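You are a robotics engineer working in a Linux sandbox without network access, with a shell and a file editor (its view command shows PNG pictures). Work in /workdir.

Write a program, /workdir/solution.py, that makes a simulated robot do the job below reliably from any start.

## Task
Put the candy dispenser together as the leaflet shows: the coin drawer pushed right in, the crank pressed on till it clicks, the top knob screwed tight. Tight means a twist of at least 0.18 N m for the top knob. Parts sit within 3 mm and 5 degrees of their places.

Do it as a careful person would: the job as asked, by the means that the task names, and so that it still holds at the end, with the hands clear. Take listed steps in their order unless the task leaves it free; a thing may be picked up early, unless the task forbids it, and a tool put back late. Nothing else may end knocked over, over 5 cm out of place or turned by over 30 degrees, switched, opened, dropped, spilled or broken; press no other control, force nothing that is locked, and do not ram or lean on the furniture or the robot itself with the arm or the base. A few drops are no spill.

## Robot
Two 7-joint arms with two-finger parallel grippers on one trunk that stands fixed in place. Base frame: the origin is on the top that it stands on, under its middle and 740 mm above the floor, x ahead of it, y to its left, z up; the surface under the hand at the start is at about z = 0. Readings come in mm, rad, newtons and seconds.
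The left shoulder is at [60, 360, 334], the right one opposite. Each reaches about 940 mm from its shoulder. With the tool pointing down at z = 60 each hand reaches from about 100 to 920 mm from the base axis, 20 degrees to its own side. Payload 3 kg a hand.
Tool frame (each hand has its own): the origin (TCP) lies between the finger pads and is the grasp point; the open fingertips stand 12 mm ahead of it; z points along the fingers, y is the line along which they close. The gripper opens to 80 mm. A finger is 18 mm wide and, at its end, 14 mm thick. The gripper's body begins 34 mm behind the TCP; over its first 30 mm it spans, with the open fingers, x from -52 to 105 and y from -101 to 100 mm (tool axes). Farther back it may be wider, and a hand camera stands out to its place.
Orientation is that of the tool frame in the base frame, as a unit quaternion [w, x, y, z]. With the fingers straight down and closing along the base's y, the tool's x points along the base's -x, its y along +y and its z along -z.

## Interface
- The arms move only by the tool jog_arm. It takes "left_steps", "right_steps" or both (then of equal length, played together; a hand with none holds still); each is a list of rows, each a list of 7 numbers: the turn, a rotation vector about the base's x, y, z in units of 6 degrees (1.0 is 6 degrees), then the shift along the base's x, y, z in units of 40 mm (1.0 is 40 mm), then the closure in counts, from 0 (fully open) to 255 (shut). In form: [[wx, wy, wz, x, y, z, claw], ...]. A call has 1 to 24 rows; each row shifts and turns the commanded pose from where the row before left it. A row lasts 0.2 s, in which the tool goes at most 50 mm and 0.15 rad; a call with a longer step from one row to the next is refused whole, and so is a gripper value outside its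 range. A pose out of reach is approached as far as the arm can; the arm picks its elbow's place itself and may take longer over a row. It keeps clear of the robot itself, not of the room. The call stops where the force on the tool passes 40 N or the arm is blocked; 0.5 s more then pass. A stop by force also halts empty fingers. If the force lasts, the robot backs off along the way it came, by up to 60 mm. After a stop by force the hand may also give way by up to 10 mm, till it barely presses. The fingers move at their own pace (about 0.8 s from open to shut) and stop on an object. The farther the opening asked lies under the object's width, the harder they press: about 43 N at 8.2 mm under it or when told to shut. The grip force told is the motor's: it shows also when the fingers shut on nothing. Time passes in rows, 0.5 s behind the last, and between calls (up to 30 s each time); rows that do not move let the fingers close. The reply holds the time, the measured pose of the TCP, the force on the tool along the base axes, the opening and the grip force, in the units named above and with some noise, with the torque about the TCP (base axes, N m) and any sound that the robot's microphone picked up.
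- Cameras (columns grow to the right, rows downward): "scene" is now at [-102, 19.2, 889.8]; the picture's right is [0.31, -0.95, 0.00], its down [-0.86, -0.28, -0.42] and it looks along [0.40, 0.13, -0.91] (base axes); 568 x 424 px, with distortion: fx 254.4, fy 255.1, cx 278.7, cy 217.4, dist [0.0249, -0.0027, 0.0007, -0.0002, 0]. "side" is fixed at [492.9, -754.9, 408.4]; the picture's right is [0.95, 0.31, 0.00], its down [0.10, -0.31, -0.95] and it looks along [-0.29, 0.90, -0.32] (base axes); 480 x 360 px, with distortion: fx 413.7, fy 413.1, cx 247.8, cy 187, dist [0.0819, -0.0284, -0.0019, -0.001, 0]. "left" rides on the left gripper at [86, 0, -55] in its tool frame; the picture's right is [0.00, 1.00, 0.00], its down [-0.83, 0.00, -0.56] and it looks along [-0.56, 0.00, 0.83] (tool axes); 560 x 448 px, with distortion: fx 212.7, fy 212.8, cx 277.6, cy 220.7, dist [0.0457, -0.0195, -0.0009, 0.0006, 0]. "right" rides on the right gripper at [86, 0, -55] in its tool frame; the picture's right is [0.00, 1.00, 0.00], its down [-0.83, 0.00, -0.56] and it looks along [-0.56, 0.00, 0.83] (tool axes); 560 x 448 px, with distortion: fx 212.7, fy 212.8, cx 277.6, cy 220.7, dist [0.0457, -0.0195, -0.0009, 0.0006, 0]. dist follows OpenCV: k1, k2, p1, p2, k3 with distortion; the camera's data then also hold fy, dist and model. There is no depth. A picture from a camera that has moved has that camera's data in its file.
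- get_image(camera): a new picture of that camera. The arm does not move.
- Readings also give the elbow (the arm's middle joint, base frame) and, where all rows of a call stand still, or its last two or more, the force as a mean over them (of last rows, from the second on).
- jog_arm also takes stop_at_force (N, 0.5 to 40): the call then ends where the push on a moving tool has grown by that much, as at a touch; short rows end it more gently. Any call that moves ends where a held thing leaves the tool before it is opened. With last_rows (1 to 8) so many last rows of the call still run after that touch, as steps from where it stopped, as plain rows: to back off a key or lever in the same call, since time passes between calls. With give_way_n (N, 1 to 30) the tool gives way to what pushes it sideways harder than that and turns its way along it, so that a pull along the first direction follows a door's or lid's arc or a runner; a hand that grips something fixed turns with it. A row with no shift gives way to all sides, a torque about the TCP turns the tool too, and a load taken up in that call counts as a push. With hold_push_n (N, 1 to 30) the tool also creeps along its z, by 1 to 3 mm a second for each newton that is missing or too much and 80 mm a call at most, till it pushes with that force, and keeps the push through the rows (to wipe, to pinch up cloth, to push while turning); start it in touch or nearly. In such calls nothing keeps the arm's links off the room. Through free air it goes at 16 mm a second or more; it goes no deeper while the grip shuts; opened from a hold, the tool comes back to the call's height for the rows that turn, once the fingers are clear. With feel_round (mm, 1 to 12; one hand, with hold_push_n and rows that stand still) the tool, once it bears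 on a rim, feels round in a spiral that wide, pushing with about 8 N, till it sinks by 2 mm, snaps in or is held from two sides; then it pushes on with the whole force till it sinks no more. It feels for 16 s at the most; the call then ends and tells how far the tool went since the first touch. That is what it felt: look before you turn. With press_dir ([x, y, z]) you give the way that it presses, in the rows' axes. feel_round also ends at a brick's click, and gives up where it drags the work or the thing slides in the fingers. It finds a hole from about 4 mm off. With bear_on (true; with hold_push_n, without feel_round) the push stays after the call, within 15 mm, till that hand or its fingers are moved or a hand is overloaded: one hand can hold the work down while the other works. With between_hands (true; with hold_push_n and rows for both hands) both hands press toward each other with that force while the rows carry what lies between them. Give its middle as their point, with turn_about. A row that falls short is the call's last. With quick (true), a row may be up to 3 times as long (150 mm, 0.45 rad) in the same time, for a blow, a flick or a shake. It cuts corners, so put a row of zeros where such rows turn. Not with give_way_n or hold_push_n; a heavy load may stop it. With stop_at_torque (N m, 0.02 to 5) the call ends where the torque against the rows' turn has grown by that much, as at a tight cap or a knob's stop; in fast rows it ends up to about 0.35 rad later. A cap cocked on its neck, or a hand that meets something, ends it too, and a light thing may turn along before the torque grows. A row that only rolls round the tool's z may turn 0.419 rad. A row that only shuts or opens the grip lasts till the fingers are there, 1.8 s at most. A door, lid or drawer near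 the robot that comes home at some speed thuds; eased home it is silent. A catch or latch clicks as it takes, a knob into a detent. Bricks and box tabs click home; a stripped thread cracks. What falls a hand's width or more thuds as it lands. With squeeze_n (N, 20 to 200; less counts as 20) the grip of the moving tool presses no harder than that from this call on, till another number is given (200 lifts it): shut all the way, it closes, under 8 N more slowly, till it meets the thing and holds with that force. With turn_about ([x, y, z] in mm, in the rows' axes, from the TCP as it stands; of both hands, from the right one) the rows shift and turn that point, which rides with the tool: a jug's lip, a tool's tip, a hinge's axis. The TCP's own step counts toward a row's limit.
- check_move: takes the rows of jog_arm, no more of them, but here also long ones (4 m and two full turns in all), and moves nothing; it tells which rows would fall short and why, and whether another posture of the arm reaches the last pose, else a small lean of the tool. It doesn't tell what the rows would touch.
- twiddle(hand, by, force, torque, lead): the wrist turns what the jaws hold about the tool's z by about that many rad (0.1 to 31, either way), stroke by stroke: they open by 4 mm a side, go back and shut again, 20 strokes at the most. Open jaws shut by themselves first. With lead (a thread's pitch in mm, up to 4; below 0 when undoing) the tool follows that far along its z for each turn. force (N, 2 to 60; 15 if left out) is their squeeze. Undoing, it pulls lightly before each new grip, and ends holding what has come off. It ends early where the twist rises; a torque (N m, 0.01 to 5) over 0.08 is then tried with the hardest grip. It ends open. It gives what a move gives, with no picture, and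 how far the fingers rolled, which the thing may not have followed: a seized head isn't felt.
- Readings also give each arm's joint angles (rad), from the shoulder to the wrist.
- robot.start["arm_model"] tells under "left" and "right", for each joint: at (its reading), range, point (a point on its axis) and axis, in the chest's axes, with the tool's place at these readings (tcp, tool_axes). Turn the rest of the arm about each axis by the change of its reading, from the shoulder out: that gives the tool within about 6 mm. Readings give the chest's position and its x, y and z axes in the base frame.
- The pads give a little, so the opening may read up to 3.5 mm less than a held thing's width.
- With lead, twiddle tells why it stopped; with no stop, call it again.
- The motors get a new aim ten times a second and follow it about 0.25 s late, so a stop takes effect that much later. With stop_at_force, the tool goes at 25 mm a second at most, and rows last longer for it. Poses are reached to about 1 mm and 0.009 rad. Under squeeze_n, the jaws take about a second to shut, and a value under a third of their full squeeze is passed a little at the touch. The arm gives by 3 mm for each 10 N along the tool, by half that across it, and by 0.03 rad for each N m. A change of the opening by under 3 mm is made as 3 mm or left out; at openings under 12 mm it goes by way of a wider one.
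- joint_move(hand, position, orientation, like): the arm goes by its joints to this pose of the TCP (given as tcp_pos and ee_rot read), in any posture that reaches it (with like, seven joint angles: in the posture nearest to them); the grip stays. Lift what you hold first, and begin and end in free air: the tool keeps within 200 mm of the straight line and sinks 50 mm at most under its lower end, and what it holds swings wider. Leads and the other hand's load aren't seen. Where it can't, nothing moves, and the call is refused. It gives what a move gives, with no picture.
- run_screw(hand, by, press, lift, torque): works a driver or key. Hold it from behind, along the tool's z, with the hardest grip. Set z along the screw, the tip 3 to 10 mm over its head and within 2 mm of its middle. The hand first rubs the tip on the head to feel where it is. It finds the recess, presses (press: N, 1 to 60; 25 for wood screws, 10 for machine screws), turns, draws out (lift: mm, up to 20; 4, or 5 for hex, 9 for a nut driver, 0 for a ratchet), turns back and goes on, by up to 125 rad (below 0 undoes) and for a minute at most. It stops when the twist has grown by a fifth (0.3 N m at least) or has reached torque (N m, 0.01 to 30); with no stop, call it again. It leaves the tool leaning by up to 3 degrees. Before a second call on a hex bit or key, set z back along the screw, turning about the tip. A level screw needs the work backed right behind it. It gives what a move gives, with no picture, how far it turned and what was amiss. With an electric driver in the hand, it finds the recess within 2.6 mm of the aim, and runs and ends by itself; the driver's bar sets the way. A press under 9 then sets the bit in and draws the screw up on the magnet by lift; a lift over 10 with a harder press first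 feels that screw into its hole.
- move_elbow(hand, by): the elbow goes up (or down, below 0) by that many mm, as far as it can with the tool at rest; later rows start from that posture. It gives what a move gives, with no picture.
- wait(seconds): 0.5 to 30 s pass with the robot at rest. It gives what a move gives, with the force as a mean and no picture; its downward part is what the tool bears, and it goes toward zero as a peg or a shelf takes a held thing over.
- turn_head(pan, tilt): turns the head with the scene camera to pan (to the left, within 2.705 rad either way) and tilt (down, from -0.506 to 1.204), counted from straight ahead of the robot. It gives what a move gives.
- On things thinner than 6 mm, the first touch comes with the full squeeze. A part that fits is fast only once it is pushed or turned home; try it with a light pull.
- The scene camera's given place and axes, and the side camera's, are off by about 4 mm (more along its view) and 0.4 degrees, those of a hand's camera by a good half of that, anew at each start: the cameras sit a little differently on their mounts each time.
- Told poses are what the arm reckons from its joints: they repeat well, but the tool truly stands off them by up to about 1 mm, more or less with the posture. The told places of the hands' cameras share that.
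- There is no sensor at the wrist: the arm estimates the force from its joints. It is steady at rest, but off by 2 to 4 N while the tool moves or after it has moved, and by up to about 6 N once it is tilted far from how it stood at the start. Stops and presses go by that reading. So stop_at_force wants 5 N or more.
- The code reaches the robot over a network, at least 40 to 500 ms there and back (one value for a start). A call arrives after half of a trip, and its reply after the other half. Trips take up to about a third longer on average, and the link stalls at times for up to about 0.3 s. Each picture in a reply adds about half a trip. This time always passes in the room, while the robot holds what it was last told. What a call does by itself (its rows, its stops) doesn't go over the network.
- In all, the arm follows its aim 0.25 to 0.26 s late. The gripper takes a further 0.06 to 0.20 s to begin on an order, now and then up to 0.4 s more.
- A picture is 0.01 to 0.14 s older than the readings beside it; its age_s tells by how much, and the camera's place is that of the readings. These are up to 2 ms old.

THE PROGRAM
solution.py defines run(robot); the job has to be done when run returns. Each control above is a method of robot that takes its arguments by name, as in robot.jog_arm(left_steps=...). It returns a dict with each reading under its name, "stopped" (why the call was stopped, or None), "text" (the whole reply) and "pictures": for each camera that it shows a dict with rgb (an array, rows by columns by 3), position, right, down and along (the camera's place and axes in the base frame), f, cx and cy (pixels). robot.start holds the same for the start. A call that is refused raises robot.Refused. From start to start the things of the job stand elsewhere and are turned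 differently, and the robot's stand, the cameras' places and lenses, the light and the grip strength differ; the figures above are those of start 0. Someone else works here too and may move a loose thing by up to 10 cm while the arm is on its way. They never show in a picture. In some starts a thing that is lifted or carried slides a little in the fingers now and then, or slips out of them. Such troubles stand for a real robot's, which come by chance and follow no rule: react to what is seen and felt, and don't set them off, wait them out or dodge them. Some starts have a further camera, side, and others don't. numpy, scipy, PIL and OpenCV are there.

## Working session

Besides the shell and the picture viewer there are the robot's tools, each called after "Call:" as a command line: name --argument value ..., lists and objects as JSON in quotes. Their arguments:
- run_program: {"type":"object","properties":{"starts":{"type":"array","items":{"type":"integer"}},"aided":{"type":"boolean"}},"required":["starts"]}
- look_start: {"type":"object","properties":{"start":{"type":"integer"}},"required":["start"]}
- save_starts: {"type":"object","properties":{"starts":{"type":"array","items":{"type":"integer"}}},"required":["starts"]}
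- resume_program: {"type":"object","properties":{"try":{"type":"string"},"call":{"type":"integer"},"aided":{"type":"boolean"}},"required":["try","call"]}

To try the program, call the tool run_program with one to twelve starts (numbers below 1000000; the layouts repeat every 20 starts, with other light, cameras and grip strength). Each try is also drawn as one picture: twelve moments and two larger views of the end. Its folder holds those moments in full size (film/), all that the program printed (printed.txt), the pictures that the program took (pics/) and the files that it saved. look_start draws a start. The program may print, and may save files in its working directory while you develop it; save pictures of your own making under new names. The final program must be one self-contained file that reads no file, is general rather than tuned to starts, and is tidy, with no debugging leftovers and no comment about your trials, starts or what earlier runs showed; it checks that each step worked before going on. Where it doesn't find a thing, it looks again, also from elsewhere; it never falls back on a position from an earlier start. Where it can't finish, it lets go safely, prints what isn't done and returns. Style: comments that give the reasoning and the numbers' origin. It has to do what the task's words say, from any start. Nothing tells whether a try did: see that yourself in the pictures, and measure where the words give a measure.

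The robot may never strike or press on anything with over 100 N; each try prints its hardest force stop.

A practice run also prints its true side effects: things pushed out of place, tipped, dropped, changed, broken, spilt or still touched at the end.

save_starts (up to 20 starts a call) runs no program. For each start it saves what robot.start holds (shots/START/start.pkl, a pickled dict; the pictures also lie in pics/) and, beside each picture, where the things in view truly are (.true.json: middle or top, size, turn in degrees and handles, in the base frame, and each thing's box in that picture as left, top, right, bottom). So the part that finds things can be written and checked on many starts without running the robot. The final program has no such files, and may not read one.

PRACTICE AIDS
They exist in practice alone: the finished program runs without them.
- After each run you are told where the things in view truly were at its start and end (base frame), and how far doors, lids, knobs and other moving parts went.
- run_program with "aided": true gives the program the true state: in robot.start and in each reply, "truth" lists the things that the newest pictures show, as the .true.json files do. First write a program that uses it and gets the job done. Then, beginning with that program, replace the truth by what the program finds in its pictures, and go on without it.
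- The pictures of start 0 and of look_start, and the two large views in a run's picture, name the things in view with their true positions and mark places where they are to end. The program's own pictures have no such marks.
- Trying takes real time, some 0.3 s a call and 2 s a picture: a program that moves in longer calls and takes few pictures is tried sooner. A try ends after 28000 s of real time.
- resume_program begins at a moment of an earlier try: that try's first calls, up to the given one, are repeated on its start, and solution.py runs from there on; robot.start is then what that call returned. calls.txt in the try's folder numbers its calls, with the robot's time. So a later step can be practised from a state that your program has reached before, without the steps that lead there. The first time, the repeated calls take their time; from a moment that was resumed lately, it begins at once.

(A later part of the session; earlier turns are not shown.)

```bash
cd /workdir && cat src/40_motion.py
```

```text
# ---------------------------------------------------------------------------
# Planning and making moves
# ---------------------------------------------------------------------------

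SAFE_HEIGHT = 320.0   # nothing on the table, the finished dispenser included, is higher than 290 mm

# mm a row of 0.2 s. A touch at 10 mm/s jolts with up to 40 N, so nothing is met faster.
FAST, BRISK, SLOW, CREEP = 42.0, 24.0, 8.0, 1.5
NO_LOAD = np.zeros((0, 4))


def sample_ways(ways):
    """Poses along ways that have equally many corners: an array of ways by poses."""
    corners = np.array(ways)
    samples = [corners[:, 0]]
    for start, end in zip(corners.swapaxes(0, 1), corners.swapaxes(0, 1)[1:]):
        shift, swing = (end - start)[:, :3, 3], turn_vector(end[:, :3, :3] @ start[:, :3, :3].swapaxes(1, 2))
        count = math.ceil(max(np.linalg.norm(shift, axis=1).max() / 45.0,
                              np.linalg.norm(swing, axis=1).max() / 0.3, 0.1))
        for share in np.arange(1, count + 1) / count:
            samples.append(start.copy())
            samples[-1][:, :3, 3] += share * shift
            samples[-1][:, :3, :3] = turn(share * swing) @ start[:, :3, :3]
    return np.stack(samples, 1)


def place_balls(tools, balls):
    return tools[..., None, :3, 3] + balls[:, :3] @ np.swapaxes(tools[..., :3, :3], -1, -2)


def load_balls(name, frame):
    """The balls that cover a part at that pose."""
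    balls = PARTS[name].balls
    return np.column_stack([carry(frame, balls[:, :3]), balls[:, 3]])


def overhead(tool, load=NO_LOAD):
    """The pose straight above at which the hand and its load clear everything on the table."""
    balls = np.concatenate([hand_balls(80.0), load])
    lowest = (carry(tool, balls[:, :3])[:, 2] - balls[:, 3]).min()
    return shifted(tool, max(SAFE_HEIGHT - lowest, 0.0) * UP)


class Plan:
    """A way for an arm, with the postures along it. `index` tells which of the ways offered it is."""

    def __init__(self, arm, index, way, path, cost):
        self.arm, self.index, self.way, self.path, self.cost = arm, index, way, path, cost
        self.grip = self.twin = self.goal = None   # what the way is for; set by whoever offered it


class Arm:
    def __init__(self, rig, name):
        self.rig, self.name = rig, name
        self.chain = Chain(rig.reply, name)
        self.parkings = self.find_parkings()
        self.mount = MOUNT
        self.set_gap(self.gap)
        self.holds, self.held = None, None   # the name of what it holds, and that thing's pose in the tool frame
        self.width, self.came_from = 0.0, None   # the opening with which that was taken, and where it lay
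        self.way_back = []                   # poses that lead back to free air, should a step fail
        self.barred = []                     # postures that the robot would not go to in the present step

    def reading(self, key):
        return np.array(self.rig.reply[f"{self.name}_{key}"], float)

    @property
    def tool(self):
        return pose(self.reading("tcp_pos"), Rotation.from_quat(np.roll(self.reading("ee_rot"), -1)).as_matrix())

    @property
    def joints(self):
        return self.reading("joint angles")

    @property
    def gap(self):
        return float(self.reading("finger_gap"))

    @property
    def force(self):
        return self.reading("wrist_force")

    @property
    def load(self):
        return load_balls(self.holds, self.held) if self.holds in PARTS else NO_LOAD

    @property
    def aloft(self):
        return apart(self.tool, overhead(self.tool, self.load))[0] < 25.0

    @property
    def other(self):
        return next(arm for arm in self.rig.arms if arm is not self)

    def balls(self, joints=None):
        """The centres and radii of the balls that cover the arm, its hand and its load, in one posture or many."""
        joints = self.joints if joints is None else joints
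        hand = np.concatenate([hand_balls(self.gap), self.load])
        centres = np.concatenate([self.chain.balls(joints), place_balls(self.chain.frames(joints)[0], hand)], 1)
        return centres.reshape(-1, 3), np.tile(np.concatenate([Chain.SIZES, hand[:, 3]]), len(centres))

    def room_from(self, postures, centres, radii):
        """For each of the postures, how far it is from these balls."""
        own, sizes = self.balls(postures)
        return ball_gap(own.reshape(len(postures), -1, 3), sizes[:len(sizes) // len(postures)], centres, radii)

    # The margins below allow for the coarse balls and for things being known to about 5 mm.

    def hand_room(self, tools, gap, load, blocks):
        """How much room the hand has at these poses."""
        hand = np.concatenate([hand_balls(gap), load])
        centres = place_balls(tools, hand)
        margin = np.full(len(hand), 7.0)
        margin[:6] = margin[len(hand) - len(load):] = 3.0
        leeway = min(max(self.rig.setbacks - 2, 0), 5)   # a part that fell against something leaves less
        body = slice(6, len(hand) - len(load))
        over_table = (centres[..., body, 2] - hand[body, 3]).min(-1)
        return np.min([room_left(centres, hand[:, 3] + margin - leeway, blocks), 10.0 * over_table,
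                       room_left(centres, hand[:, 3] + 3.0, self.rig.fixed)], 0)

    def berth(self, tools, gap):
        """How far the hand stays out of what the robot shuns. It gives the fingertips 5 mm more."""
        hand = hand_balls(gap)[:-3]
        return ball_gap(place_balls(tools, hand), hand[:, 3] + 5.0 * (np.arange(len(hand)) < 2), *self.rig.shunned)

    def link_room(self, joints, gap, load, blocks, other):
        """How much room the links have in these postures, and the hand against the links of both arms."""
        links, sizes = self.chain.balls(joints), Chain.SIZES
        hand = np.concatenate([hand_balls(gap), load])
        centres = place_balls(self.chain.frames(joints)[0], hand)
        moving, wrist = slice(Chain.SHOULDER.stop, None), Chain.WRIST
        return np.min([
            room_left(links[:, moving], sizes[moving] + 12.0, blocks),
            room_left(links[:, 6:], sizes[6:] + 5.0, self.rig.fixed),
            (links[..., 2] - sizes).min(1) - 15.0,
            ball_gap(centres, hand[:, 3], links[:, Chain.UPPER], sizes[Chain.UPPER]) - 8.0,
            ball_gap(links[:, wrist], sizes[wrist], links[:, Chain.SHOULDER], sizes[Chain.SHOULDER]) - 5.0,
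            ball_gap(np.concatenate([links, centres], 1), np.concatenate([sizes, hand[:, 3]]), *other) - 15.0], 0)

    def plans(self, ways, gap, load, blocks, other, tall=(), here=False):
        """Those of the ways that the arm can follow, the best first; with `here`, from its present posture.

        The whole arm keeps off `blocks` and the balls `other`; only the hand may come close to `tall`.
        """
        if not len(ways):
            return []
        poses = sample_ways(ways)
        hand_room, berth = self.hand_room(poses, gap, load, blocks).min(1), self.berth(poses, gap).min(1)
        blocks = blocks + list(tall)
        open_ways = np.flatnonzero((hand_room >= 0) & (berth > -2.0))
        if not len(open_ways):
            return []
        seeds = [self.joints[None] if here else np.vstack([self.joints, self.chain.seeds(poses[k, -1, :3, 3])])
                 for k in open_ways]
        index = np.repeat(open_ways, [len(group) for group in seeds])
        joints = np.concatenate(seeds)
        # The posture is chosen where the way is deepest, and followed back to the beginning.
        order = list(range(poses.shape[1]))
        if not here:
            deepest = int(np.argmin(poses[open_ways[0], :, 2, 3]))
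            joints = self.chain.solve(poses[index, deepest], joints, 24, ease=0.15)[0]
            for step in order[deepest::-1]:
                joints = self.chain.solve(poses[index, step], joints, 2)[0]
        path, room = np.zeros((len(index), 0, 7)), hand_room[index]
        slack, freedom = np.full(len(index), 9.0), np.full(len(index), 9.0)
        for step in order:
            joints, error, free = self.chain.solve(poses[index, step], joints, 2)
            slack = np.minimum(slack, np.minimum(joints - self.chain.low, self.chain.high - joints).min(1))
            freedom = np.minimum(freedom, free)
            room = np.minimum(room, self.link_room(joints, gap, load, blocks, other))
            keep = (error < 0.01) & (slack > 0.06) & (freedom > 0.07) & (room >= 0)
            path = np.concatenate([path, joints[:, None]], 1)
            index, path, joints, slack, freedom, room = (
                item[keep] for item in (index, path, joints, slack, freedom, room))
            if not len(index):
                return []
        cost = (2.0 * np.maximum(1 - room / 30.0, 0) ** 2 + 3.0 * np.maximum(1 - slack / 0.45, 0) ** 2
                + 3.0 * np.maximum(1 - freedom / 0.25, 0) ** 2 + 0.08 * np.linalg.norm(path[:, 0] - self.joints, axis=1)
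                + np.maximum(10.0 - berth[index], 0.0) ** 2 / 20.0)
        found = []
        for k in np.argsort(cost):
            known = any(plan.index == index[k] and np.abs(plan.path[0] - path[k, 0]).max() < 0.6 for plan in found)
            if not known and not self.is_barred(path[k]):
                found.append(Plan(self, int(index[k]), ways[index[k]], path[k], float(cost[k])))
        return found

    def is_barred(self, path):
        return any(np.abs(path[-1] - joints).max() < 0.25 for joints in self.barred)

    def row(self, shift=(0.0, 0.0, 0.0), swing=(0.0, 0.0, 0.0)):
        return [*(np.array(swing) / (6 * DEG)).tolist(), *(np.array(shift) / 40.0).tolist(), self.claw]

    def rows(self, start, end, pace):
        shift, swing = end[:3, 3] - start[:3, 3], turn_vector(end[:3, :3] @ start[:3, :3].T)
        count = max(1, math.ceil(max(np.linalg.norm(shift) / pace,
                                     np.linalg.norm(swing) / min(0.14, max(pace / 250.0, 0.02)))))
        return [self.row(shift / count, swing / count)] * count

    def jog(self, rows, **options):
        """Play the rows; tells why they were stopped, or None."""
        for first in range(0, len(rows), 24):
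            self.rig.call("jog_arm", **{f"{self.name}_steps": rows[first:first + 24]}, **options)
            if self.rig.reply["stopped"]:
                break
        return self.rig.reply["stopped"]

    def follow(self, *goals, pace=FAST, rest=0, gently=0.0):
        """Go through the poses on straight lines, slowly for the first `gently` mm.

        `rest` rows at the end let the arm come to rest.
        """
        rows, start = [], self.tool
        if gently:
            start = between(start, goals[0], min(gently / max(apart(start, goals[0])[0], 1.0), 1.0))
            rows = self.rows(self.tool, start, SLOW)
        for goal in goals:
            rows += self.rows(start, goal, pace) + [self.row()]   # a still row keeps the corner from being cut
            start = goal
        stopped = self.jog(rows[:-1] + [self.row()] * rest)
        distance, angle = apart(self.tool, start)
        if stopped or distance > 12.0 or angle > 0.1:
            raise Trouble(f"the {self.name} hand did not get where it was sent")

    def advance(self, goal, **options):
        """Go on to a pose, and remember the way back."""
        if apart(self.tool, goal)[0] > 5.0:
            self.way_back.insert(0, self.tool)
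            self.follow(goal, **options)

    def settle(self, goal, pace=SLOW):
        """Go to a pose as exactly as the joints' friction allows."""
        self.follow(goal, pace=pace, rest=2)
        owed = np.zeros(3)   # the corrections that the hand has not followed
        for _ in range(3):
            if np.all(np.less(apart(self.tool, goal), (0.6, 0.006))):
                break
            self.follow(goal, pace=pace, rest=2)
            owed += (goal - self.tool)[:3, 3]
            if np.linalg.norm(owed) > 1.8:   # it bears on something, and would jump once that is gone
                self.jog([self.row(-owed)])
                break

    def feel(self, shift, force, pace):
        """Creep by `shift` till something is met; tells whether it was."""
        return bool(self.jog(self.rows(pose(), pose(shift), pace) + [self.row()], stop_at_force=force))

    def creep(self, goal, force=6.0, pace=CREEP):
        """Creep to a pose; gives how far short of it something was met, or 0.

        The force reading wavers by 4 N, so a touch counts only once it comes twice at the same place.
        """
        short = math.inf
        for _ in range(5):
            if not self.feel(goal[:3, 3] - self.tool[:3, 3], force, pace):
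                return 0.0
            before, short = short, apart(self.tool, goal)[0]
            if before - short < 1.0:
                break
        return short

    def set_gap(self, gap):
        """The opening to take on during the next move."""
        self.claw = float(np.clip(255.0 * (1 - gap / 80.0), 0.0, 255.0))

    def grip(self, gap):
        self.set_gap(gap)
        self.jog([self.row()])

    def seize(self, name, width):
        """Shut the jaws on a thing of that width; tells whether they did. The pads give by up to 3.5 mm."""
        self.grip(0.0)
        if max(width - 5.0, 0.4) < self.gap < width + 3.0:
            self.holds, self.width = name, self.gap
        return self.holds == name

    def relax(self, way):
        """Ease a push that way. The arm is springy, and would jump ahead as the jaws open."""
        self.jog([self.row()] * 4, hold_push_n=4.0, press_dir=way.tolist())

    def release(self):
        self.holds = None
        self.grip(self.gap + 18.0)

    def postures(self, goals):
        """The postures that the arm will pass when it follows these poses."""
        path = [self.joints[None]]
        for goal in sample_ways([[self.tool, *goals]])[0]:
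            path.append(self.chain.solve(goal, path[-1], 2)[0])
        return np.concatenate(path)

    def back_off(self):
        """Go back the way that the hand came, and up till it clears everything."""
        way = self.way_back + [overhead((self.way_back or [self.tool])[-1], self.load)]
        if max(apart(self.tool, stop)[0] for stop in way) > 5.0:
            self.rig.make_room(self, self.postures(way))
            legs = list(zip([self.tool, *way], way))
            try:
                self.follow(*way, gently=24.0)
            finally:   # should it stop on the way, what lies behind it is not gone again
                detours = [sum(apart(self.tool, end)[0] for end in leg) - apart(*leg)[0] for leg in legs]
                self.way_back = way[np.argmin(detours):]
        self.way_back = []

    def can_follow(self, goals):
        """Whether the robot itself expects to get along these poses."""
        poses = [self.tool, *goals]
        rows = [self.row(end[:3, 3] - start[:3, 3], turn_vector(end[:3, :3] @ start[:3, :3].T))
                for start, end in zip(poses, poses[1:])]
        return "would fall short" not in self.rig.robot.check_move(**{f"{self.name}_steps": rows})["text"]

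    def free_room(self, joints):
        """How much room the whole arm has in these postures."""
        tools, blocks = self.chain.frames(joints)[0], self.rig.blocks()
        return np.min([self.hand_room(tools, self.gap, self.load, blocks), self.berth(tools, self.gap) + 12.0,
                       self.link_room(joints, self.gap, self.load, blocks, self.other.balls())], 0)

    def routes(self, goal, count=120, spread=0.7):
        """Postures to pass on the way to `goal` such that the arm keeps well clear of everything, the best first."""
        start = self.joints
        random = np.random.default_rng(0).normal(size=(count, 7)) * np.linspace(0.0, spread, count)[:, None]
        vias = np.clip((start + goal) / 2 + random, self.chain.low + 0.2, self.chain.high - 0.2)
        share = np.linspace(0.0, 1.0, 14)[:, None]
        paths = np.concatenate([start + share * (vias[:, None] - start),
                                goal + share[::-1] * (vias[:, None] - goal)], 1)
        room = self.free_room(paths.reshape(-1, 7)).reshape(len(vias), -1)
        tools = self.chain.frames(paths.reshape(-1, 7))[0][:, :3, 3].reshape(len(vias), -1, 3)
        # Near its ends the way needs no more room than they have themselves.
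        wanted = np.minimum(np.minimum(room[0, 0] + 150 * np.abs(paths - start).max(2),
                                       room[0, -1] + 150 * np.abs(paths - goal).max(2)) - 3.0, 22.0)
        ends = tools[0, [0, -1]]
        within = ((tools > np.minimum(ends.min(0), [150, -650, 330]) - 40)
                  & (tools < np.maximum(ends.max(0), [700, 650, 750]) + 40))   # the hand stays over the table
        length = np.linalg.norm(vias - start, axis=1) + np.linalg.norm(vias - goal, axis=1)
        good = np.flatnonzero((room >= wanted).all(1) & within.all((1, 2)))
        return [vias[k] if k else None for k in good[np.argsort(length[good])]]

    def swing(self, goal):
        """Go straight in the joints.

        joint_move allows only so much of an arc, and finds some postures only from near by.
        """
        tools = self.chain.frames(self.joints + np.linspace(0.0, 1.0, 11)[:, None] * (goal - self.joints))[0]
        places = tools[:, :3, 3]
        chord = places[0] + np.linspace(0.0, 1.0, 11)[:, None] * (places[-1] - places[0])
        halve = np.linalg.norm(places - chord, axis=1).max() > 150.0 or places[:, 2].min() < chord[:, 2].min() - 35.0
        try:
            if not halve:
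                self.rig.call("joint_move", hand=self.name, position=places[-1].tolist(), like=goal.tolist(),
                              orientation=np.roll(Rotation.from_matrix(tools[-1, :3, :3]).as_quat(), 1).tolist())
        except self.rig.robot.Refused:
            halve = np.abs(self.joints - goal).max() > 0.25
            if not halve:
                raise
        if halve:
            self.swing((self.joints + goal) / 2)
            self.swing(goal)
        elif self.rig.reply["stopped"] or np.abs(self.joints - goal).max() > 0.5:
            raise Trouble(f"the {self.name} arm did not get where it was sent")

    def travel(self, goal):
        """Go to a posture through free air; tells whether that was possible."""
        for attempt in range(4):
            if np.abs(self.joints - goal).max() < 0.02:
                return True
            routes = self.routes(goal) or self.routes(goal, 900, 1.1)
            if len(routes) <= attempt:
                return False
            try:
                if routes[attempt] is not None:
                    self.swing(routes[attempt])
                self.swing(goal)
                return True
            except self.rig.robot.Refused:
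                log("refused", self.name, self.joints, routes[attempt], goal, str(__import__("sys").exc_info()[1])[:200])  #DBG
                continue   # the robot's own check is stricter in places: take another route
        return False

    def find_parkings(self):
        """Postures that hold the hand high beside the work, with the shoulder turned every way."""
        side = np.sign(self.chain.points[0, 1])
        goal = tool_pose([290.0, side * 640.0, 470.0], -side * 130 * DEG)
        turns = np.linspace(-2.4, 2.4, 13)
        seeds = np.array([[first, -0.5 * math.cos(first + 0.9), -0.9 - first, 2.3, 0.0, 1.3, 0.0] for first in turns])
        joints, error, _ = self.chain.solve(goal, np.clip(seeds, self.chain.low, self.chain.high), 30)
        slack = np.minimum(joints - self.chain.low, self.chain.high - joints).min(1)
        return joints[(error < 0.01) & (slack > 0.2)]

    def look(self):
        view = View(self.rig.picture(self.name), self.tool @ self.mount, self.tool, self.gap)
        return view.past(np.column_stack(self.other.balls()))

    def past_load(self, view):
        """The view with what the hand holds counted as being in the way."""
        return view.past(load_balls(self.holds, view.tool @ self.held)) if self.holds in PARTS else view
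```

```bash
cd /workdir && cat src/60_survey.py | sed -n 95,279p; cat dev/uv.py; cat /tmp/pics.py; cat /tmp/mont.py; cat dev/vis.py
```

```text
        rig.table = maps.table()
    sought = [name for name in PATTERNS if name in names or name in jostled]
    maps.hide([row for name in rig.places if name not in sought for row in rig.blocks_of(name)])
    allowed = rig.on_table(maps.cells, 10.0) & (room_left(maps.cells[..., None, :], np.zeros(1), rig.fixed) > 15.0)
    for place in rig.ruled_out:
        allowed &= np.linalg.norm(maps.cells - place, axis=-1) > 30.0
    doubts = {}
    for name in sought:
        covered = name == "base" and "wheel" in rig.built
        near = name in names or np.linalg.norm(maps.cells - middle_of(name, rig.places[name]), axis=-1) < 80.0
        found = maps.find([TOPPED if "dome" in rig.built else STACKED] if covered else PATTERNS[name], allowed & near)
        log("find", name, found.support, at=(name, found.frame))  #DBG
        if found.support < CLEAR[name] and name in names:
            doubts[name] = found.frame
            continue
        if name in names or found.support >= CLEAR[name] and has_moved(name, rig.places[name], found.frame):
            rig.places[name] = square_up(rig, views, found.frame).frame if name == "base" else found.frame
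        maps.hide(rig.blocks_of(name))
    return doubts


def search(rig, names, first, jostled=()):
    """Find these things from above the places `first`; then from above the best guesses, and from all over the table.

    Gives the best guesses for those that do not show clearly even then.
    """
    views, visited, doubts = [], [], dict.fromkeys(names)
    further = [place for place in FIRST_VIEWS + FURTHER_VIEWS if place not in first]
    next_places = list(first)
    while doubts and next_places:
        visited += next_places
        views += [view for view in (view_from(rig, place) for place in next_places) if view]
        doubts = locate(rig, views, list(doubts), jostled) if views else doubts
        guesses = [tuple(frame[:2, 3]) for frame in doubts.values() if frame is not None and len(visited) < 16]
        guesses = [place for place in guesses if min(math.dist(place, other) for other in visited) > 70.0]
        next_places, further = (guesses[:1], further) if guesses else (further[:2], further[2:])
    if "base" in names and "base" not in doubts and "dome" not in rig.built:
        find_front(rig, views)
    return doubts


def measure_lying(name, views, guess):
    """The pose of a part on the table: only its place and its turn about the upright are open."""
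    rest, edges = resting(guess), PARTS[name].edges
    to_part = inverse(rest)
    turns = 0.2 if len(PARTS[name].twins) < 24 or is_askew(name, guess) else 0.0
    found = best_fit(views, lambda eye, up: edges(carry(to_part, eye), rest[2, :3]).placed(rest), guess @ to_part,
                     [6.0, 6.0, 0.02, 0.0, 0.0, turns], reach=(9, 6, 4, 2.5, 1.5, 1.5))
    return Fit(found.frame @ rest, found.support, found.count)


def slants(tilts, step):
    """The turns that lean a thing by each of the tilts, in ways about `step` apart all round (both in degrees)."""
    return [spin(heading) @ turn(tilt * ASIDE) for tilt in np.array(tilts) * DEG
            for heading in np.linspace(0.0, 2 * math.pi, max(1, round(360 / step * math.sin(tilt))), endpoint=False)]


def fit_globe(views, middle):
    """The globe's pose near that place, whichever way it lies; None if it does not show."""
    # On its foot, the middle of its sphere is 47 mm high; on any other side, 58 to 60 mm.
    standing, lying = (best_fit(views, lambda eye, up: ball(np.zeros(3), GLOBE_RADIUS, eye, DARK),
                                pose(middle + height * UP), [8.0, 8.0, 0.7, 0.0, 0.0, 0.0],
                                reach=(14, 9, 6, 4, 2.5, 1.5)) for height in (47.2, 59.0))
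    fits = [fit(views, fallen_globe_edges, lying.frame @ pose(rotation=axis), [0.0, 0.0, 0.0, 0.05, 0.05, 0.0],
                (4,), 5.0) for axis in slants(range(30, 181, 10), 10)]
    fits = [fit(views, fallen_globe_edges, found.frame, [1.0, 1.0, 1.0, 0.1, 0.1, 0.0], (4, 2.5, 1.5, 1.5), 5.0)
            for found in [standing, *sorted(fits, key=lambda found: -found.support)[:20]]]
    best = max(fits, key=lambda found: found.support)
    log("axis", len(views), standing.support, lying.support, fits[0].support, sorted({(round(f.support, 2), round(tilt_of(f.frame) / DEG / 5) * 5, round(bearing(f.frame[:3, 2]) / DEG / 5) * 5) for f in fits})[::-1][:6])  #DBG
    if max(standing.support, lying.support) < 0.2:
        return None
    if best is fits[0]:
        return pose(best.frame[:3, 3] * [1.0, 1.0, 0.0])
    return tipped_globe(best.frame[:3, 3], bearing(best.frame[:3, 2]), tilt_of(best.frame))


def right_way_up(name, views, frame):
    """Whether the views go with the side that the pose has up. The drawer's outline is much the same either way,
    but its inner walls are less than half as bright as its floor, while its bottom is plain."""
    if name != "drawer":
        return True
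    overturned = is_overturned(name, frame)
    points = carry(frame, [(x, y, 0.0 if overturned else 18.0) for x, y in patch(-50.0, -4.0, -24.0, 24.0)])
    shades = [view.sample(view.pixels(points)[None])[0].sum(1) for view in views]
    log("hollow", overturned, [np.percentile(shade, 5) / np.median(shade) for shade in shades])  #DBG
    return overturned == (np.median([np.percentile(shade, 5) / np.median(shade) for shade in shades]) > 0.55)


def fit_fallen(name, views, guess):
    """The pose of any other part near the guess; None if it does not show. In doubt, it lies as usual."""
    part, middle = PARTS[name], middle_of(name, guess)
    if name == "knob":   # too small to lean on anything, it may lie on its two rims, on its head's side or on its top
        fits = [measure_lying(name, views, grounded(name, middle, slant)) for slant in slants((66, 90, 180), 24)]
    else:
        span = dict(drawer=360, crank=360, wheel=120, guard=120).get(name, 1)   # after which it looks the same
        turns = 0.15 if span > 1 else 0.0
        tilts = [0, 18, 36, 54, 72] + [90] * (name == "crank") + [180] * (name in TURNED_OVER)
        starts = [grounded(name, middle, slant @ spin(angle * DEG))
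                  for slant in slants(tilts, 18) for angle in range(0, span, 20)]
        fits = [fit(views, part.edges, start, [6.0, 6.0, 6.0, 0.15, 0.15, turns], (8, 4)) for start in starts]
        fits = [fit(views, part.edges, found.frame, [3.0, 3.0, 3.0, 0.1, 0.1, turns])
                for found in sorted(fits, key=lambda found: -found.support)[:20]]
    usual = measure_lying(name, views, guess)
    best = max([usual] + [found for found in fits if carry(found.frame, HULLS[name])[:, 2].min() > -2.5],
               key=lambda found: found.support + 0.12 * (found is usual) + 0.3 * right_way_up(name, views, found.frame))
    log("fallen", name, len(views), usual.support, sorted({(round(f.support, 2), round(tilt_of(f.frame) / DEG / 5) * 5) for f in fits})[::-1][:6])  #DBG
    if best.support < 0.25:
        return None
    return usual.frame if lie_alike(name, best.frame, usual.frame, 4.0) else best.frame


def measure_fallen(rig, name):
    """Look at a part from close by all round: after a fall it may lie on any side, or lean on something."""
    guess = rig.places[name]
    middle = middle_of(name, guess)
    views = [view_from(rig, middle - 95.0 * level(heading), heading, 275.0) for heading in np.arange(4) * 90 * DEG]
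    views = [view for view in views if view]
    frame = fit_globe(views, middle) if name == "globe" else fit_fallen(name, views, guess)
    if frame is None:
        del rig.places[name]
        rig.ruled_out.append(middle)
        raise Trouble(f"the {title_of(name)} does not show from close by")
    rig.places[name] = frame
    log("lies", name, round(tilt_of(frame) / DEG), _S["T"].get(name, {}).get("tilt"), at=(name, frame))  #DBG


def find_again(rig, name):
    """Find a thing anew, and the parts that it may have knocked against. Repeated setbacks call for more views."""
    place, fell = rig.missing[name][:2], name not in rig.places or is_askew(name, rig.places[name])
    jostled = [other for other in rig.places
               if other in PARTS and other != name and math.dist(rig.places[other][:2, 3], place) < 350.0]
    doubts = search(rig, [name], [tuple(place), *FIRST_VIEWS * (rig.setbacks % 3 == 0 < rig.setbacks)], jostled)
    if doubts and (name == "base" or doubts[name] is None):
        raise Trouble(f"the {title_of(name)} is not to be found")
    rig.places |= doubts
    if name in PARTS and (fell or doubts or rig.setbacks > 1 or name == "globe"):
        measure_fallen(rig, name)
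    del rig.missing[name]


def has_moved(name, before, now):
    """Whether two poses of a part differ by more than those found by its pattern do."""
    distance = math.dist(middle_of(name, before), middle_of(name, now))
    if name == "globe" or is_askew(name, before):   # these match their patterns only vaguely
        return distance > 26.0
    return distance > 14.0 or all(apart(before @ twin, now)[1] > 0.35 for twin in PARTS[name].twins)


def check_place(rig, view, name):
    """See that neither the part has been moved, nor a tall one into the hand's way. Tells whether the part shows."""
    bounds = rig.places[name][:2, 3] + np.array([[-190.0], [190.0]])
    near = [other for other in {name, "globe"} & set(rig.places)
            if apart(rig.places[other], rig.places[name])[0] < 300.0]
    before = dict(rig.places)
    doubts = locate(rig, [view], near, bounds=bounds)
    moved = [other for other in near if has_moved(other, before[other], rig.places[other])]
    rig.places = before | {other: rig.places[other] for other in moved}
    if moved:
        raise Trouble(f"the {title_of(moved[0])} has been moved")
    return name not in doubts


def measure_base(rig, views):
    """The base's pose from close views."""
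    edges, turns = (topped_edges, 0.0) if "dome" in rig.built else (base_edges, 0.1)
    spread, reach = [5.0, 5.0, 0.7, 0.0, 0.0, turns], (9, 6, 4, 2.5, 1.5, 1.5)
    found = fit(views, edges, rig.places["base"], spread, reach)
    if found.support < 0.45:
        found = best_fit(views, edges, rig.places["base"], spread, apart_by=7.0, reach=reach)
    log("base", found.support, found.count, at=("base", found.frame))  #DBG
    if found.support < 0.25 or found.count < 40:
        rig.missing["base"] = rig.places["base"][:3, 3]
        raise Trouble("the base is not where it was")
    rig.places["base"] = shifted(found.frame, -found.frame[2, 3] * UP)   # its height is known better than it is seen
    return rig.places["base"]


def survey(rig):
    """Find out where the hands' cameras truly sit, and where everything is."""
    for arm in rig.arms:
        arm.mount = true_mount(rig.reply["pictures"][arm.name], arm.gap).frame
    for arm in rig.arms:
        arm.follow(shifted(overhead(arm.tool), 70.0 * UP))
    for name in search(rig, list(PATTERNS), FIRST_VIEWS):
        raise Trouble(f"the {title_of(name)} is not to be found")
# views from a try's own pics/ folder (needs shots/START/start.pkl from save_starts)
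exec(open('/workdir/dev/dump.py').read())
_M={}
def UV(run,n,gap=80.):
    st=int(run.split('start')[1]); f=glob.glob(f'/workdir/runs/{run}/pics/{n:03d}_*.png')[0]; hand=f[:-4].split('_')[-1]
    if (st,hand) not in _M:
        s=pickle.load(open(f'/workdir/shots/{st}/start.pkl','rb')); p=s['pictures'][hand]
        tool=pose(s[hand+'_tcp_pos'],Rotation.from_quat(np.roll(s[hand+'_ee_rot'],-1)).as_matrix())
        _M[st,hand]=(inverse(tool)@told(p),true_mount(p,s[hand+'_finger_gap']).frame)
    d=json.load(open(f[:-4]+'.json')); d['rgb']=cv2.imread(f)[...,::-1].copy()
    tool=told(d)@inverse(_M[st,hand][0]); return View(d,tool@_M[st,hand][1],tool,gap)
import sys,glob,json,os,numpy as np
run=sys.argv[1]
calls={int(l.split()[0]):l.split() for l in open(f'/workdir/runs/{run}/calls.txt')}
for f in sorted(glob.glob(f'/workdir/runs/{run}/pics/*.json'),key=lambda f:int(os.path.basename(f).split('_')[0])):
    n=int(os.path.basename(f).split('_')[0])
    if n<int(sys.argv[2]) or n>int(sys.argv[3]): continue
    d=json.load(open(f)); print(os.path.basename(f)[:-5],calls.get(n,[0,0])[1],np.round(d['position']).astype(int).tolist(),end=' | ')
import sys,cv2,json,glob,numpy as np
run=sys.argv[1]; P=np.array([float(x) for x in sys.argv[2].split(',')]); half=float(sys.argv[3]); out=[]
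for n in sys.argv[4:]:
    f=glob.glob(f'/workdir/runs/{run}/pics/{int(n):03d}_*.png')[0]; d=json.load(open(f[:-4]+'.json')); im=cv2.imread(f)
    q=P-np.array(d['position']); z=q@d['along']; u=d['cx']+d['f']*(q@d['right'])/z; v=d['cy']+d['f']*(q@d['down'])/z
    r=max(12,int(half*d['f']/z)); c=cv2.getRectSubPix(im,(2*r,2*r),(float(u),float(v))); c=cv2.resize(c,(300,300),interpolation=cv2.INTER_CUBIC)
    cv2.putText(c,n,(5,18),0,0.6,(255,255,255),2); out.append(c)
while len(out)%4: out.append(out[0]*0)
cv2.imwrite('/tmp/m.png',np.vstack([np.hstack(out[i:i+4]) for i in range(0,len(out),4)]))
import sys,glob,pickle,json; sys.path.insert(0,'/workdir/dev')
from mont import mont
for _f in sorted(glob.glob('/workdir/src/*.py')): exec(compile(open(_f).read(),_f,'exec'))
np.set_printoptions(precision=2,suppress=True,linewidth=200)
def draw(view,shape,frame,size=None,scale=4,hide=True,flip=True,extra=()):
    e=shape(carry(inverse(frame),view.eye),frame[2,:3]).placed(frame)
    if hide: e=e.only(~view.hidden(e.point))
    px=view.pixels(e.point); px=px[view.inside(px)]
    if len(px)==0: px=np.array([view.centre])
    c=(px.min(0)+px.max(0))/2; r=max((px.max(0)-px.min(0)).max()/2*1.2,20)
    S=size or int(2*r*scale); s=S/(2*r)
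    M=np.array([[s,0,S/2-s*c[0]],[0,s,S/2-s*c[1]]])
    im=cv2.warpAffine(view.rgb,M,(S,S),flags=cv2.INTER_CUBIC)
    for p in px@M[:,:2].T+M[:,2]: cv2.circle(im,(int(p[0]*16),int(p[1]*16)),16,(0,255,255),-1,cv2.LINE_AA,4)
    return im[::-1,::-1].copy() if flip else im
def told(pic): return pose(pic['position'],Rotation.from_matrix(np.array([pic['right'],pic['down'],pic['along']]).T).as_matrix())
def LV(f):
    d=pickle.load(open(f if f.endswith('.pkl') else f+'.pkl','rb')); return View(d,d['camera'],d['tool'],d['gap'])
def plane(v,o,a,b,ar,br,s,grid=None):
    u=np.arange(ar[0],ar[1],s); w=np.arange(br[1],br[0],-s)
    P=np.asarray(o,float)+u[None,:,None]*np.asarray(a,float)+w[:,None,None]*np.asarray(b,float)
    m=v.pixels(P).astype(np.float32)
    im=cv2.remap(v.rgb,m[...,0],m[...,1],cv2.INTER_CUBIC)
    im=(255*(im/255.)**0.6).astype(np.uint8)
    if grid:
        ov=im.copy()
        for g in np.arange(np.ceil(ar[0]/grid)*grid,ar[1],grid):
            X=int(round((g-ar[0])/s)); cv2.line(ov,(X,0),(X,im.shape[0]),(0,255,255),1)
        for g in np.arange(np.ceil(br[0]/grid)*grid,br[1],grid):
            Y=int(round((br[1]-g)/s)); cv2.line(ov,(0,Y),(im.shape[1],Y),(0,255,255),1)
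        im=cv2.addWeighted(im,0.75,ov,0.25,0)
        for g in np.arange(np.ceil(ar[0]/grid/2)*grid*2,ar[1],grid*2): cv2.putText(im,'%g'%g,(int((g-ar[0])/s)-8,im.shape[0]-4),0,0.35,(255,255,0),1)
        for g in np.arange(np.ceil(br[0]/grid/2)*grid*2,br[1],grid*2): cv2.putText(im,'%g'%g,(0,int((br[1]-g)/s)+4),0,0.35,(255,255,0),1)
    return im
def side(v,c,ar,br,s,grid=5):
    d=np.asarray(c,float)-v.eye; a=level(bearing(d)-math.pi/2); return plane(v,c,a,UP,ar,br,s,grid)
def zoom(v,c,r,S=400):
    px=v.pixels(np.asarray(c,float)); k=S/(2*r*v.focal[0]/((np.asarray(c)-v.eye)@v.camera[:3,2]))
    M=np.array([[-k,0,S/2+k*px[0]],[0,-k,S/2+k*px[1]]]); im=cv2.warpAffine(v.rgb,M,(S,S),flags=cv2.INTER_CUBIC); return (255*(im/255.)**0.7).astype(np.uint8)
def log(*a,at=None):
    if VERB: print('   ',*['%.2f'%x if isinstance(x,(float,np.floating)) else x for x in a],flush=True)
import os; VERB=os.environ.get('V')
```

```bash
cd /workdir && ls runs/069_start184 | head; cat runs/069_start184/printed.txt; wc -l runs/069_start184/calls.txt; tail -60 runs/069_start184/calls.txt | cut -c1-200
```

```text
calls.txt
film
film.png
pics
printed.txt
solution.py
Not done: putting on the top knob, tightening the knob. It failed because no arm can get there.
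715 runs/069_start184/calls.txt
656 1713.0 s check_move
657 1719.9 s jog_arm
658 1720.2 s get_image
659 1722.8 s joint_move
660 1725.5 s joint_move
661 1733.7 s joint_move
662 1734.0 s check_move
663 1735.0 s jog_arm
664 1735.3 s get_image
665 1745.0 s joint_move
666 1745.3 s check_move
667 1752.0 s jog_arm
668 1754.0 s jog_arm
669 1754.3 s get_image
670 1763.8 s jog_arm
671 1766.6 s joint_move
672 1768.2 s joint_move
673 1768.5 s check_move
674 1775.2 s jog_arm
675 1778.0 s jog_arm
676 1778.3 s get_image
677 1781.1 s jog_arm
678 1798.9 s joint_move
679 1799.2 s check_move
680 1807.0 s jog_arm
681 1807.2 s get_image
682 1810.4 s joint_move
683 1810.7 s check_move
684 1817.9 s jog_arm
685 1819.9 s jog_arm
686 1820.2 s get_image
687 1822.9 s jog_arm
688 1831.2 s joint_move
689 1831.4 s check_move
690 1838.5 s jog_arm
691 1840.5 s jog_arm
692 1840.8 s get_image
693 1850.6 s jog_arm
694 1862.2 s joint_move
695 1865.0 s joint_move
696 1878.1 s joint_move
697 1880.1 s joint_move
698 1880.4 s check_move
699 1888.2 s jog_arm
700 1888.5 s get_image
701 1891.7 s joint_move
702 1893.7 s joint_move
703 1900.6 s joint_move
704 1902.7 s joint_move
705 1903.0 s check_move
706 1910.8 s jog_arm
707 1912.8 s jog_arm
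708 1913.1 s get_image
709 1915.6 s jog_arm
710 1924.4 s joint_move
711 1924.7 s check_move
712 1932.2 s jog_arm
713 1934.2 s jog_arm
714 1934.5 s get_image
715 1943.2 s jog_arm
```

```bash
cd /workdir && python3 /tmp/pics.py 069_start184 0 2000 | tail -c 3000; echo; sed -n 1,95p src/60_survey.py
```

```text
32.4 [113, -696, 439] | 193_right 437.6 [169, -632, 157] | 204_right 461.5 [253, -151, 437] | 207_right 467.1 [252, -153, 178] | 218_right 485.0 [251, -153, 178] | 238_right 528.8 [242, 12, 451] | 240_right 531.4 [242, 12, 190] | 250_right 551.4 [135, -83, 413] | 252_right 553.6 [224, -134, 413] | 257_right 564.9 [146, -166, 298] | 260_right 569.4 [146, -165, 362] | 266_right 579.5 [346, -496, 448] | 268_right 586.0 [346, -495, 183] | 276_right 598.5 [117, -90, 406] | 278_right 600.9 [219, -118, 406] | 286_right 615.4 [151, -170, 296] | 289_right 617.4 [150, -170, 361] | 298_left 633.2 [325, -316, 440] | 301_left 641.7 [258, -352, 160] | 311_left 656.4 [206, -99, 405] | 314_left 659.3 [206, -203, 404] | 317_left 665.1 [139, -193, 259] | 323_left 675.4 [140, -194, 305] | 329_left 700.9 [374, -15, 500] | 331_left 702.6 [374, -15, 231] | 345_left 730.6 [105, -202, 454] | 347_left 736.0 [104, -98, 455] | 353_left 744.5 [105, -203, 455] | 356_left 751.2 [103, -99, 454] | 359_left 759.3 [66, -149, 313] | 368_left 769.9 [68, -151, 358] | 375_left 782.0 [382, -331, 432] | 378_left 787.2 [357, -376, 165] | 395_left 822.4 [318, -14, 394] | 397_left 824.9 [319, -15, 136] | 406_left 845.8 [121, -214, 359] | 408_left 847.9 [93, -112, 358] | 411_left 854.5 [63, -136, 320] | 416_left 867.6 [63, -136, 364] | 422_left 881.3 [452, 135, 410] | 424_left 887.3 [453, 134, 150] | 433_left 901.6 [155, -78, 372] | 435_left 904.4 [228, -151, 371] | 443_left 923.5 [218, -88, 380] | 451_right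 943.4 [148, -601, 447] | 454_right 947.4 [126, -516, 160] | 475_left 1003.8 [328, -6, 398] | 477_left 1006.1 [328, -7, 140] | 495_right 1050.6 [293, -139, 445] | 502_left 1057.9 [-82, 151, 275] | 512_right 1071.7 [12, 55, 275] | 519_right 1094.1 [106, 149, 275] | 528_left 1138.5 [13, 157, 445] | 535_left 1174.2 [-86, 161, 275] | 548_left 1224.6 [13, 157, 445] | 552_right 1234.0 [379, -470, 444] | 556_left 1269.5 [380, 470, 445] | 560_left 1278.5 [380, 150, 445] | 566_right 1300.7 [379, -150, 445] | 572_right 1325.4 [10, 64, 275] | 582_right 1381.2 [107, 159, 274] | 590_right 1421.5 [11, 156, 444] | 599_right 1451.2 [8, 63, 275] | 605_right 1481.0 [103, 159, 275] | 614_right 1520.8 [10, 155, 445] | 622_right 1540.5 [8, 66, 275] | 629_right 1575.4 [104, 161, 275] | 637_right 1614.3 [10, 156, 445] | 642_right 1633.2 [379, -470, 445] | 647_right 1662.6 [379, -151, 445] | 652_right 1677.4 [8, 66, 275] | 663_right 1735.0 [103, 161, 275] | 671_right 1766.6 [10, 155, 444] | 676_right 1778.3 [8, 66, 275] | 685_right 1819.9 [103, 161, 275] | 691_right 1840.5 [10, 155, 445] | 696_right 1878.1 [8, 67, 275] | 702_right 1893.7 [103, 162, 275] | 707_right 1912.8 [11, 156, 444] | 713_right 1934.2 [380, -470, 445] | 717_right 0 [379, 149, 445] | 723_right 0 [380, -151, 445] | 728_right 0 [12, 61, 275] | 736_right 0 [106, 156, 276] | 741_right 0 [10, 156, 445] | 746_right 0 [8, 64, 274] | 752_right 0 [104, 159, 274] | 761_right 0 [12, 156, 445] | 769_right 0 [8, 67, 275] | 775_right 0 [103, 162, 274] | 


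# ---------------------------------------------------------------------------
# Looking over the table
# ---------------------------------------------------------------------------

EYE_HEIGHT = 445.0   # from here a hand's camera covers about 900 x 550 mm, at 2 mm a pixel
FIRST_VIEWS = ((380.0, -470.0), (380.0, 470.0), (380.0, 150.0), (380.0, -150.0))
FURTHER_VIEWS = ((230.0, -190.0), (230.0, 190.0), (560.0, 300.0), (560.0, -300.0), (200.0, 600.0), (200.0, -600.0))


def title_of(name):
    return PARTS[name].title if name in PARTS else name


def view_from(rig, place, heading=math.pi, height=EYE_HEIGHT):
    """A picture straight down from above `place`, clearest towards `heading`; None if no arm gets there."""
    eye = np.array([*place[:2], height])
    offsets = np.array([0, 1, -1, 2, -2, 3, -3, 4, -4, 6]) * 30 * DEG
    tools = [tool_pose([0.0, 0.0, 0.0], heading + offset, 34 * DEG) for offset in offsets]   # the camera's own slant
    tools = [shifted(tool, eye - (tool @ MOUNT)[:3, 3]) for tool in tools]
    plans = rig.plans([[overhead(tool), tool] for tool in tools],
                      [arm for arm in rig.arms if not arm.holds], gap=80.0, load=NO_LOAD, blocks=rig.blocks())
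    for plan in plans:
        plan.cost += 0.6 * abs(offsets[plan.index]) + 0.002 * np.linalg.norm((plan.arm.chain.points[1] - eye)[:2])
    try:
        plan = rig.begin(plans)
    except Trouble:
        return None
    arm = plan.arm
    if np.linalg.norm((arm.other.tool[:3, 3] - eye)[:2]) < 480.0:
        rig.park(arm.other)
    arm.grip(80.0)
    arm.advance(plan.way[1], rest=2)
    view = arm.look()
    arm.back_off()
    return view


def square_up(rig, views, guess):
    """The base's pose from a rough place, but for which of its sides is the front."""
    if "dome" in rig.built:   # by then its turn no longer matters
        return fit(views, topped_edges, pose(guess[:3, 3], rig.places["base"][:3, :3]), [8.0, 8.0, 0.0, 0.0, 0.0, 0.0])
    fits = [fit(views, square_edges, pose(guess[:3, 3], spin(angle * DEG)), [15.0, 15.0, 0.0, 0.0, 0.0, 0.2],
                reach=(14, 9, 6, 4, 2.5, 1.5, 1.5)) for angle in (0, 22, 45, 67)]
    return max(fits, key=lambda found: found.support)


def redness(views, side):
    """How red that side of the base is where the front has its chrome plate; None if it does not show."""
    points = carry(side, [(57.0, y, z) for y in range(-20, 21, 5) for z in range(42, 86, 5)])
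    red = seen = 0.0
    for view in views:
        pixels = view.pixels(points)
        facing = np.maximum(unit(view.eye - points) @ side[:3, 0] - 0.1, 0.0)
        weight = facing * view.inside(pixels) * ~view.hidden(points)
        red += (weight * view.sample(pixels[None], colour_kinds(view)["red"])[0]).mean()
        seen += weight.mean()
    return red / seen if seen > 0.05 else None


def find_front(rig, views):
    """Turn the base's frame to its front, the one side that is not red. Sides that do not show are looked at."""
    sides = [rig.places["base"] @ twin for twin in spins(4)]
    looked = []
    while True:
        reds = [redness(views, side) for side in sides]
        unseen = [k for k, red in enumerate(reds) if red is None]
        fronts = [k for k, red in enumerate(reds) if red is not None and red < 0.5] or unseen
        log("front", reds)  #DBG
        if len(fronts) == 1:
            rig.places["base"] = sides[fronts[0]]
            return
        # The side away from the robot is the easier one to get before.
        left = sorted(set(fronts) - set(looked), key=lambda k: -sides[k][0, 0])
        if not left:
            raise Trouble("the base's front does not show")
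        looked.append(left[0])
        view = view_from(rig, carry(sides[left[0]], 190.0 * AHEAD), bearing(-sides[left[0]][:3, 0]))
        views = views + [view] * (view is not None)


def middle_of(name, frame):
    return load_balls(name, frame)[:, :3].mean(0) * [1.0, 1.0, 0.0]


def locate(rig, views, names, jostled=(), bounds=WORKSPACE):
    """Note the places of those things that show clearly. Gives the best guesses for the others.

    The `jostled` parts are looked for near their known places only, which they keep unless they show elsewhere.
    """
    maps = Maps(views, bounds, rig.table)
    maps.hide(rig.fixed)
    if rig.table is None:
        rig.table = maps.table()
```

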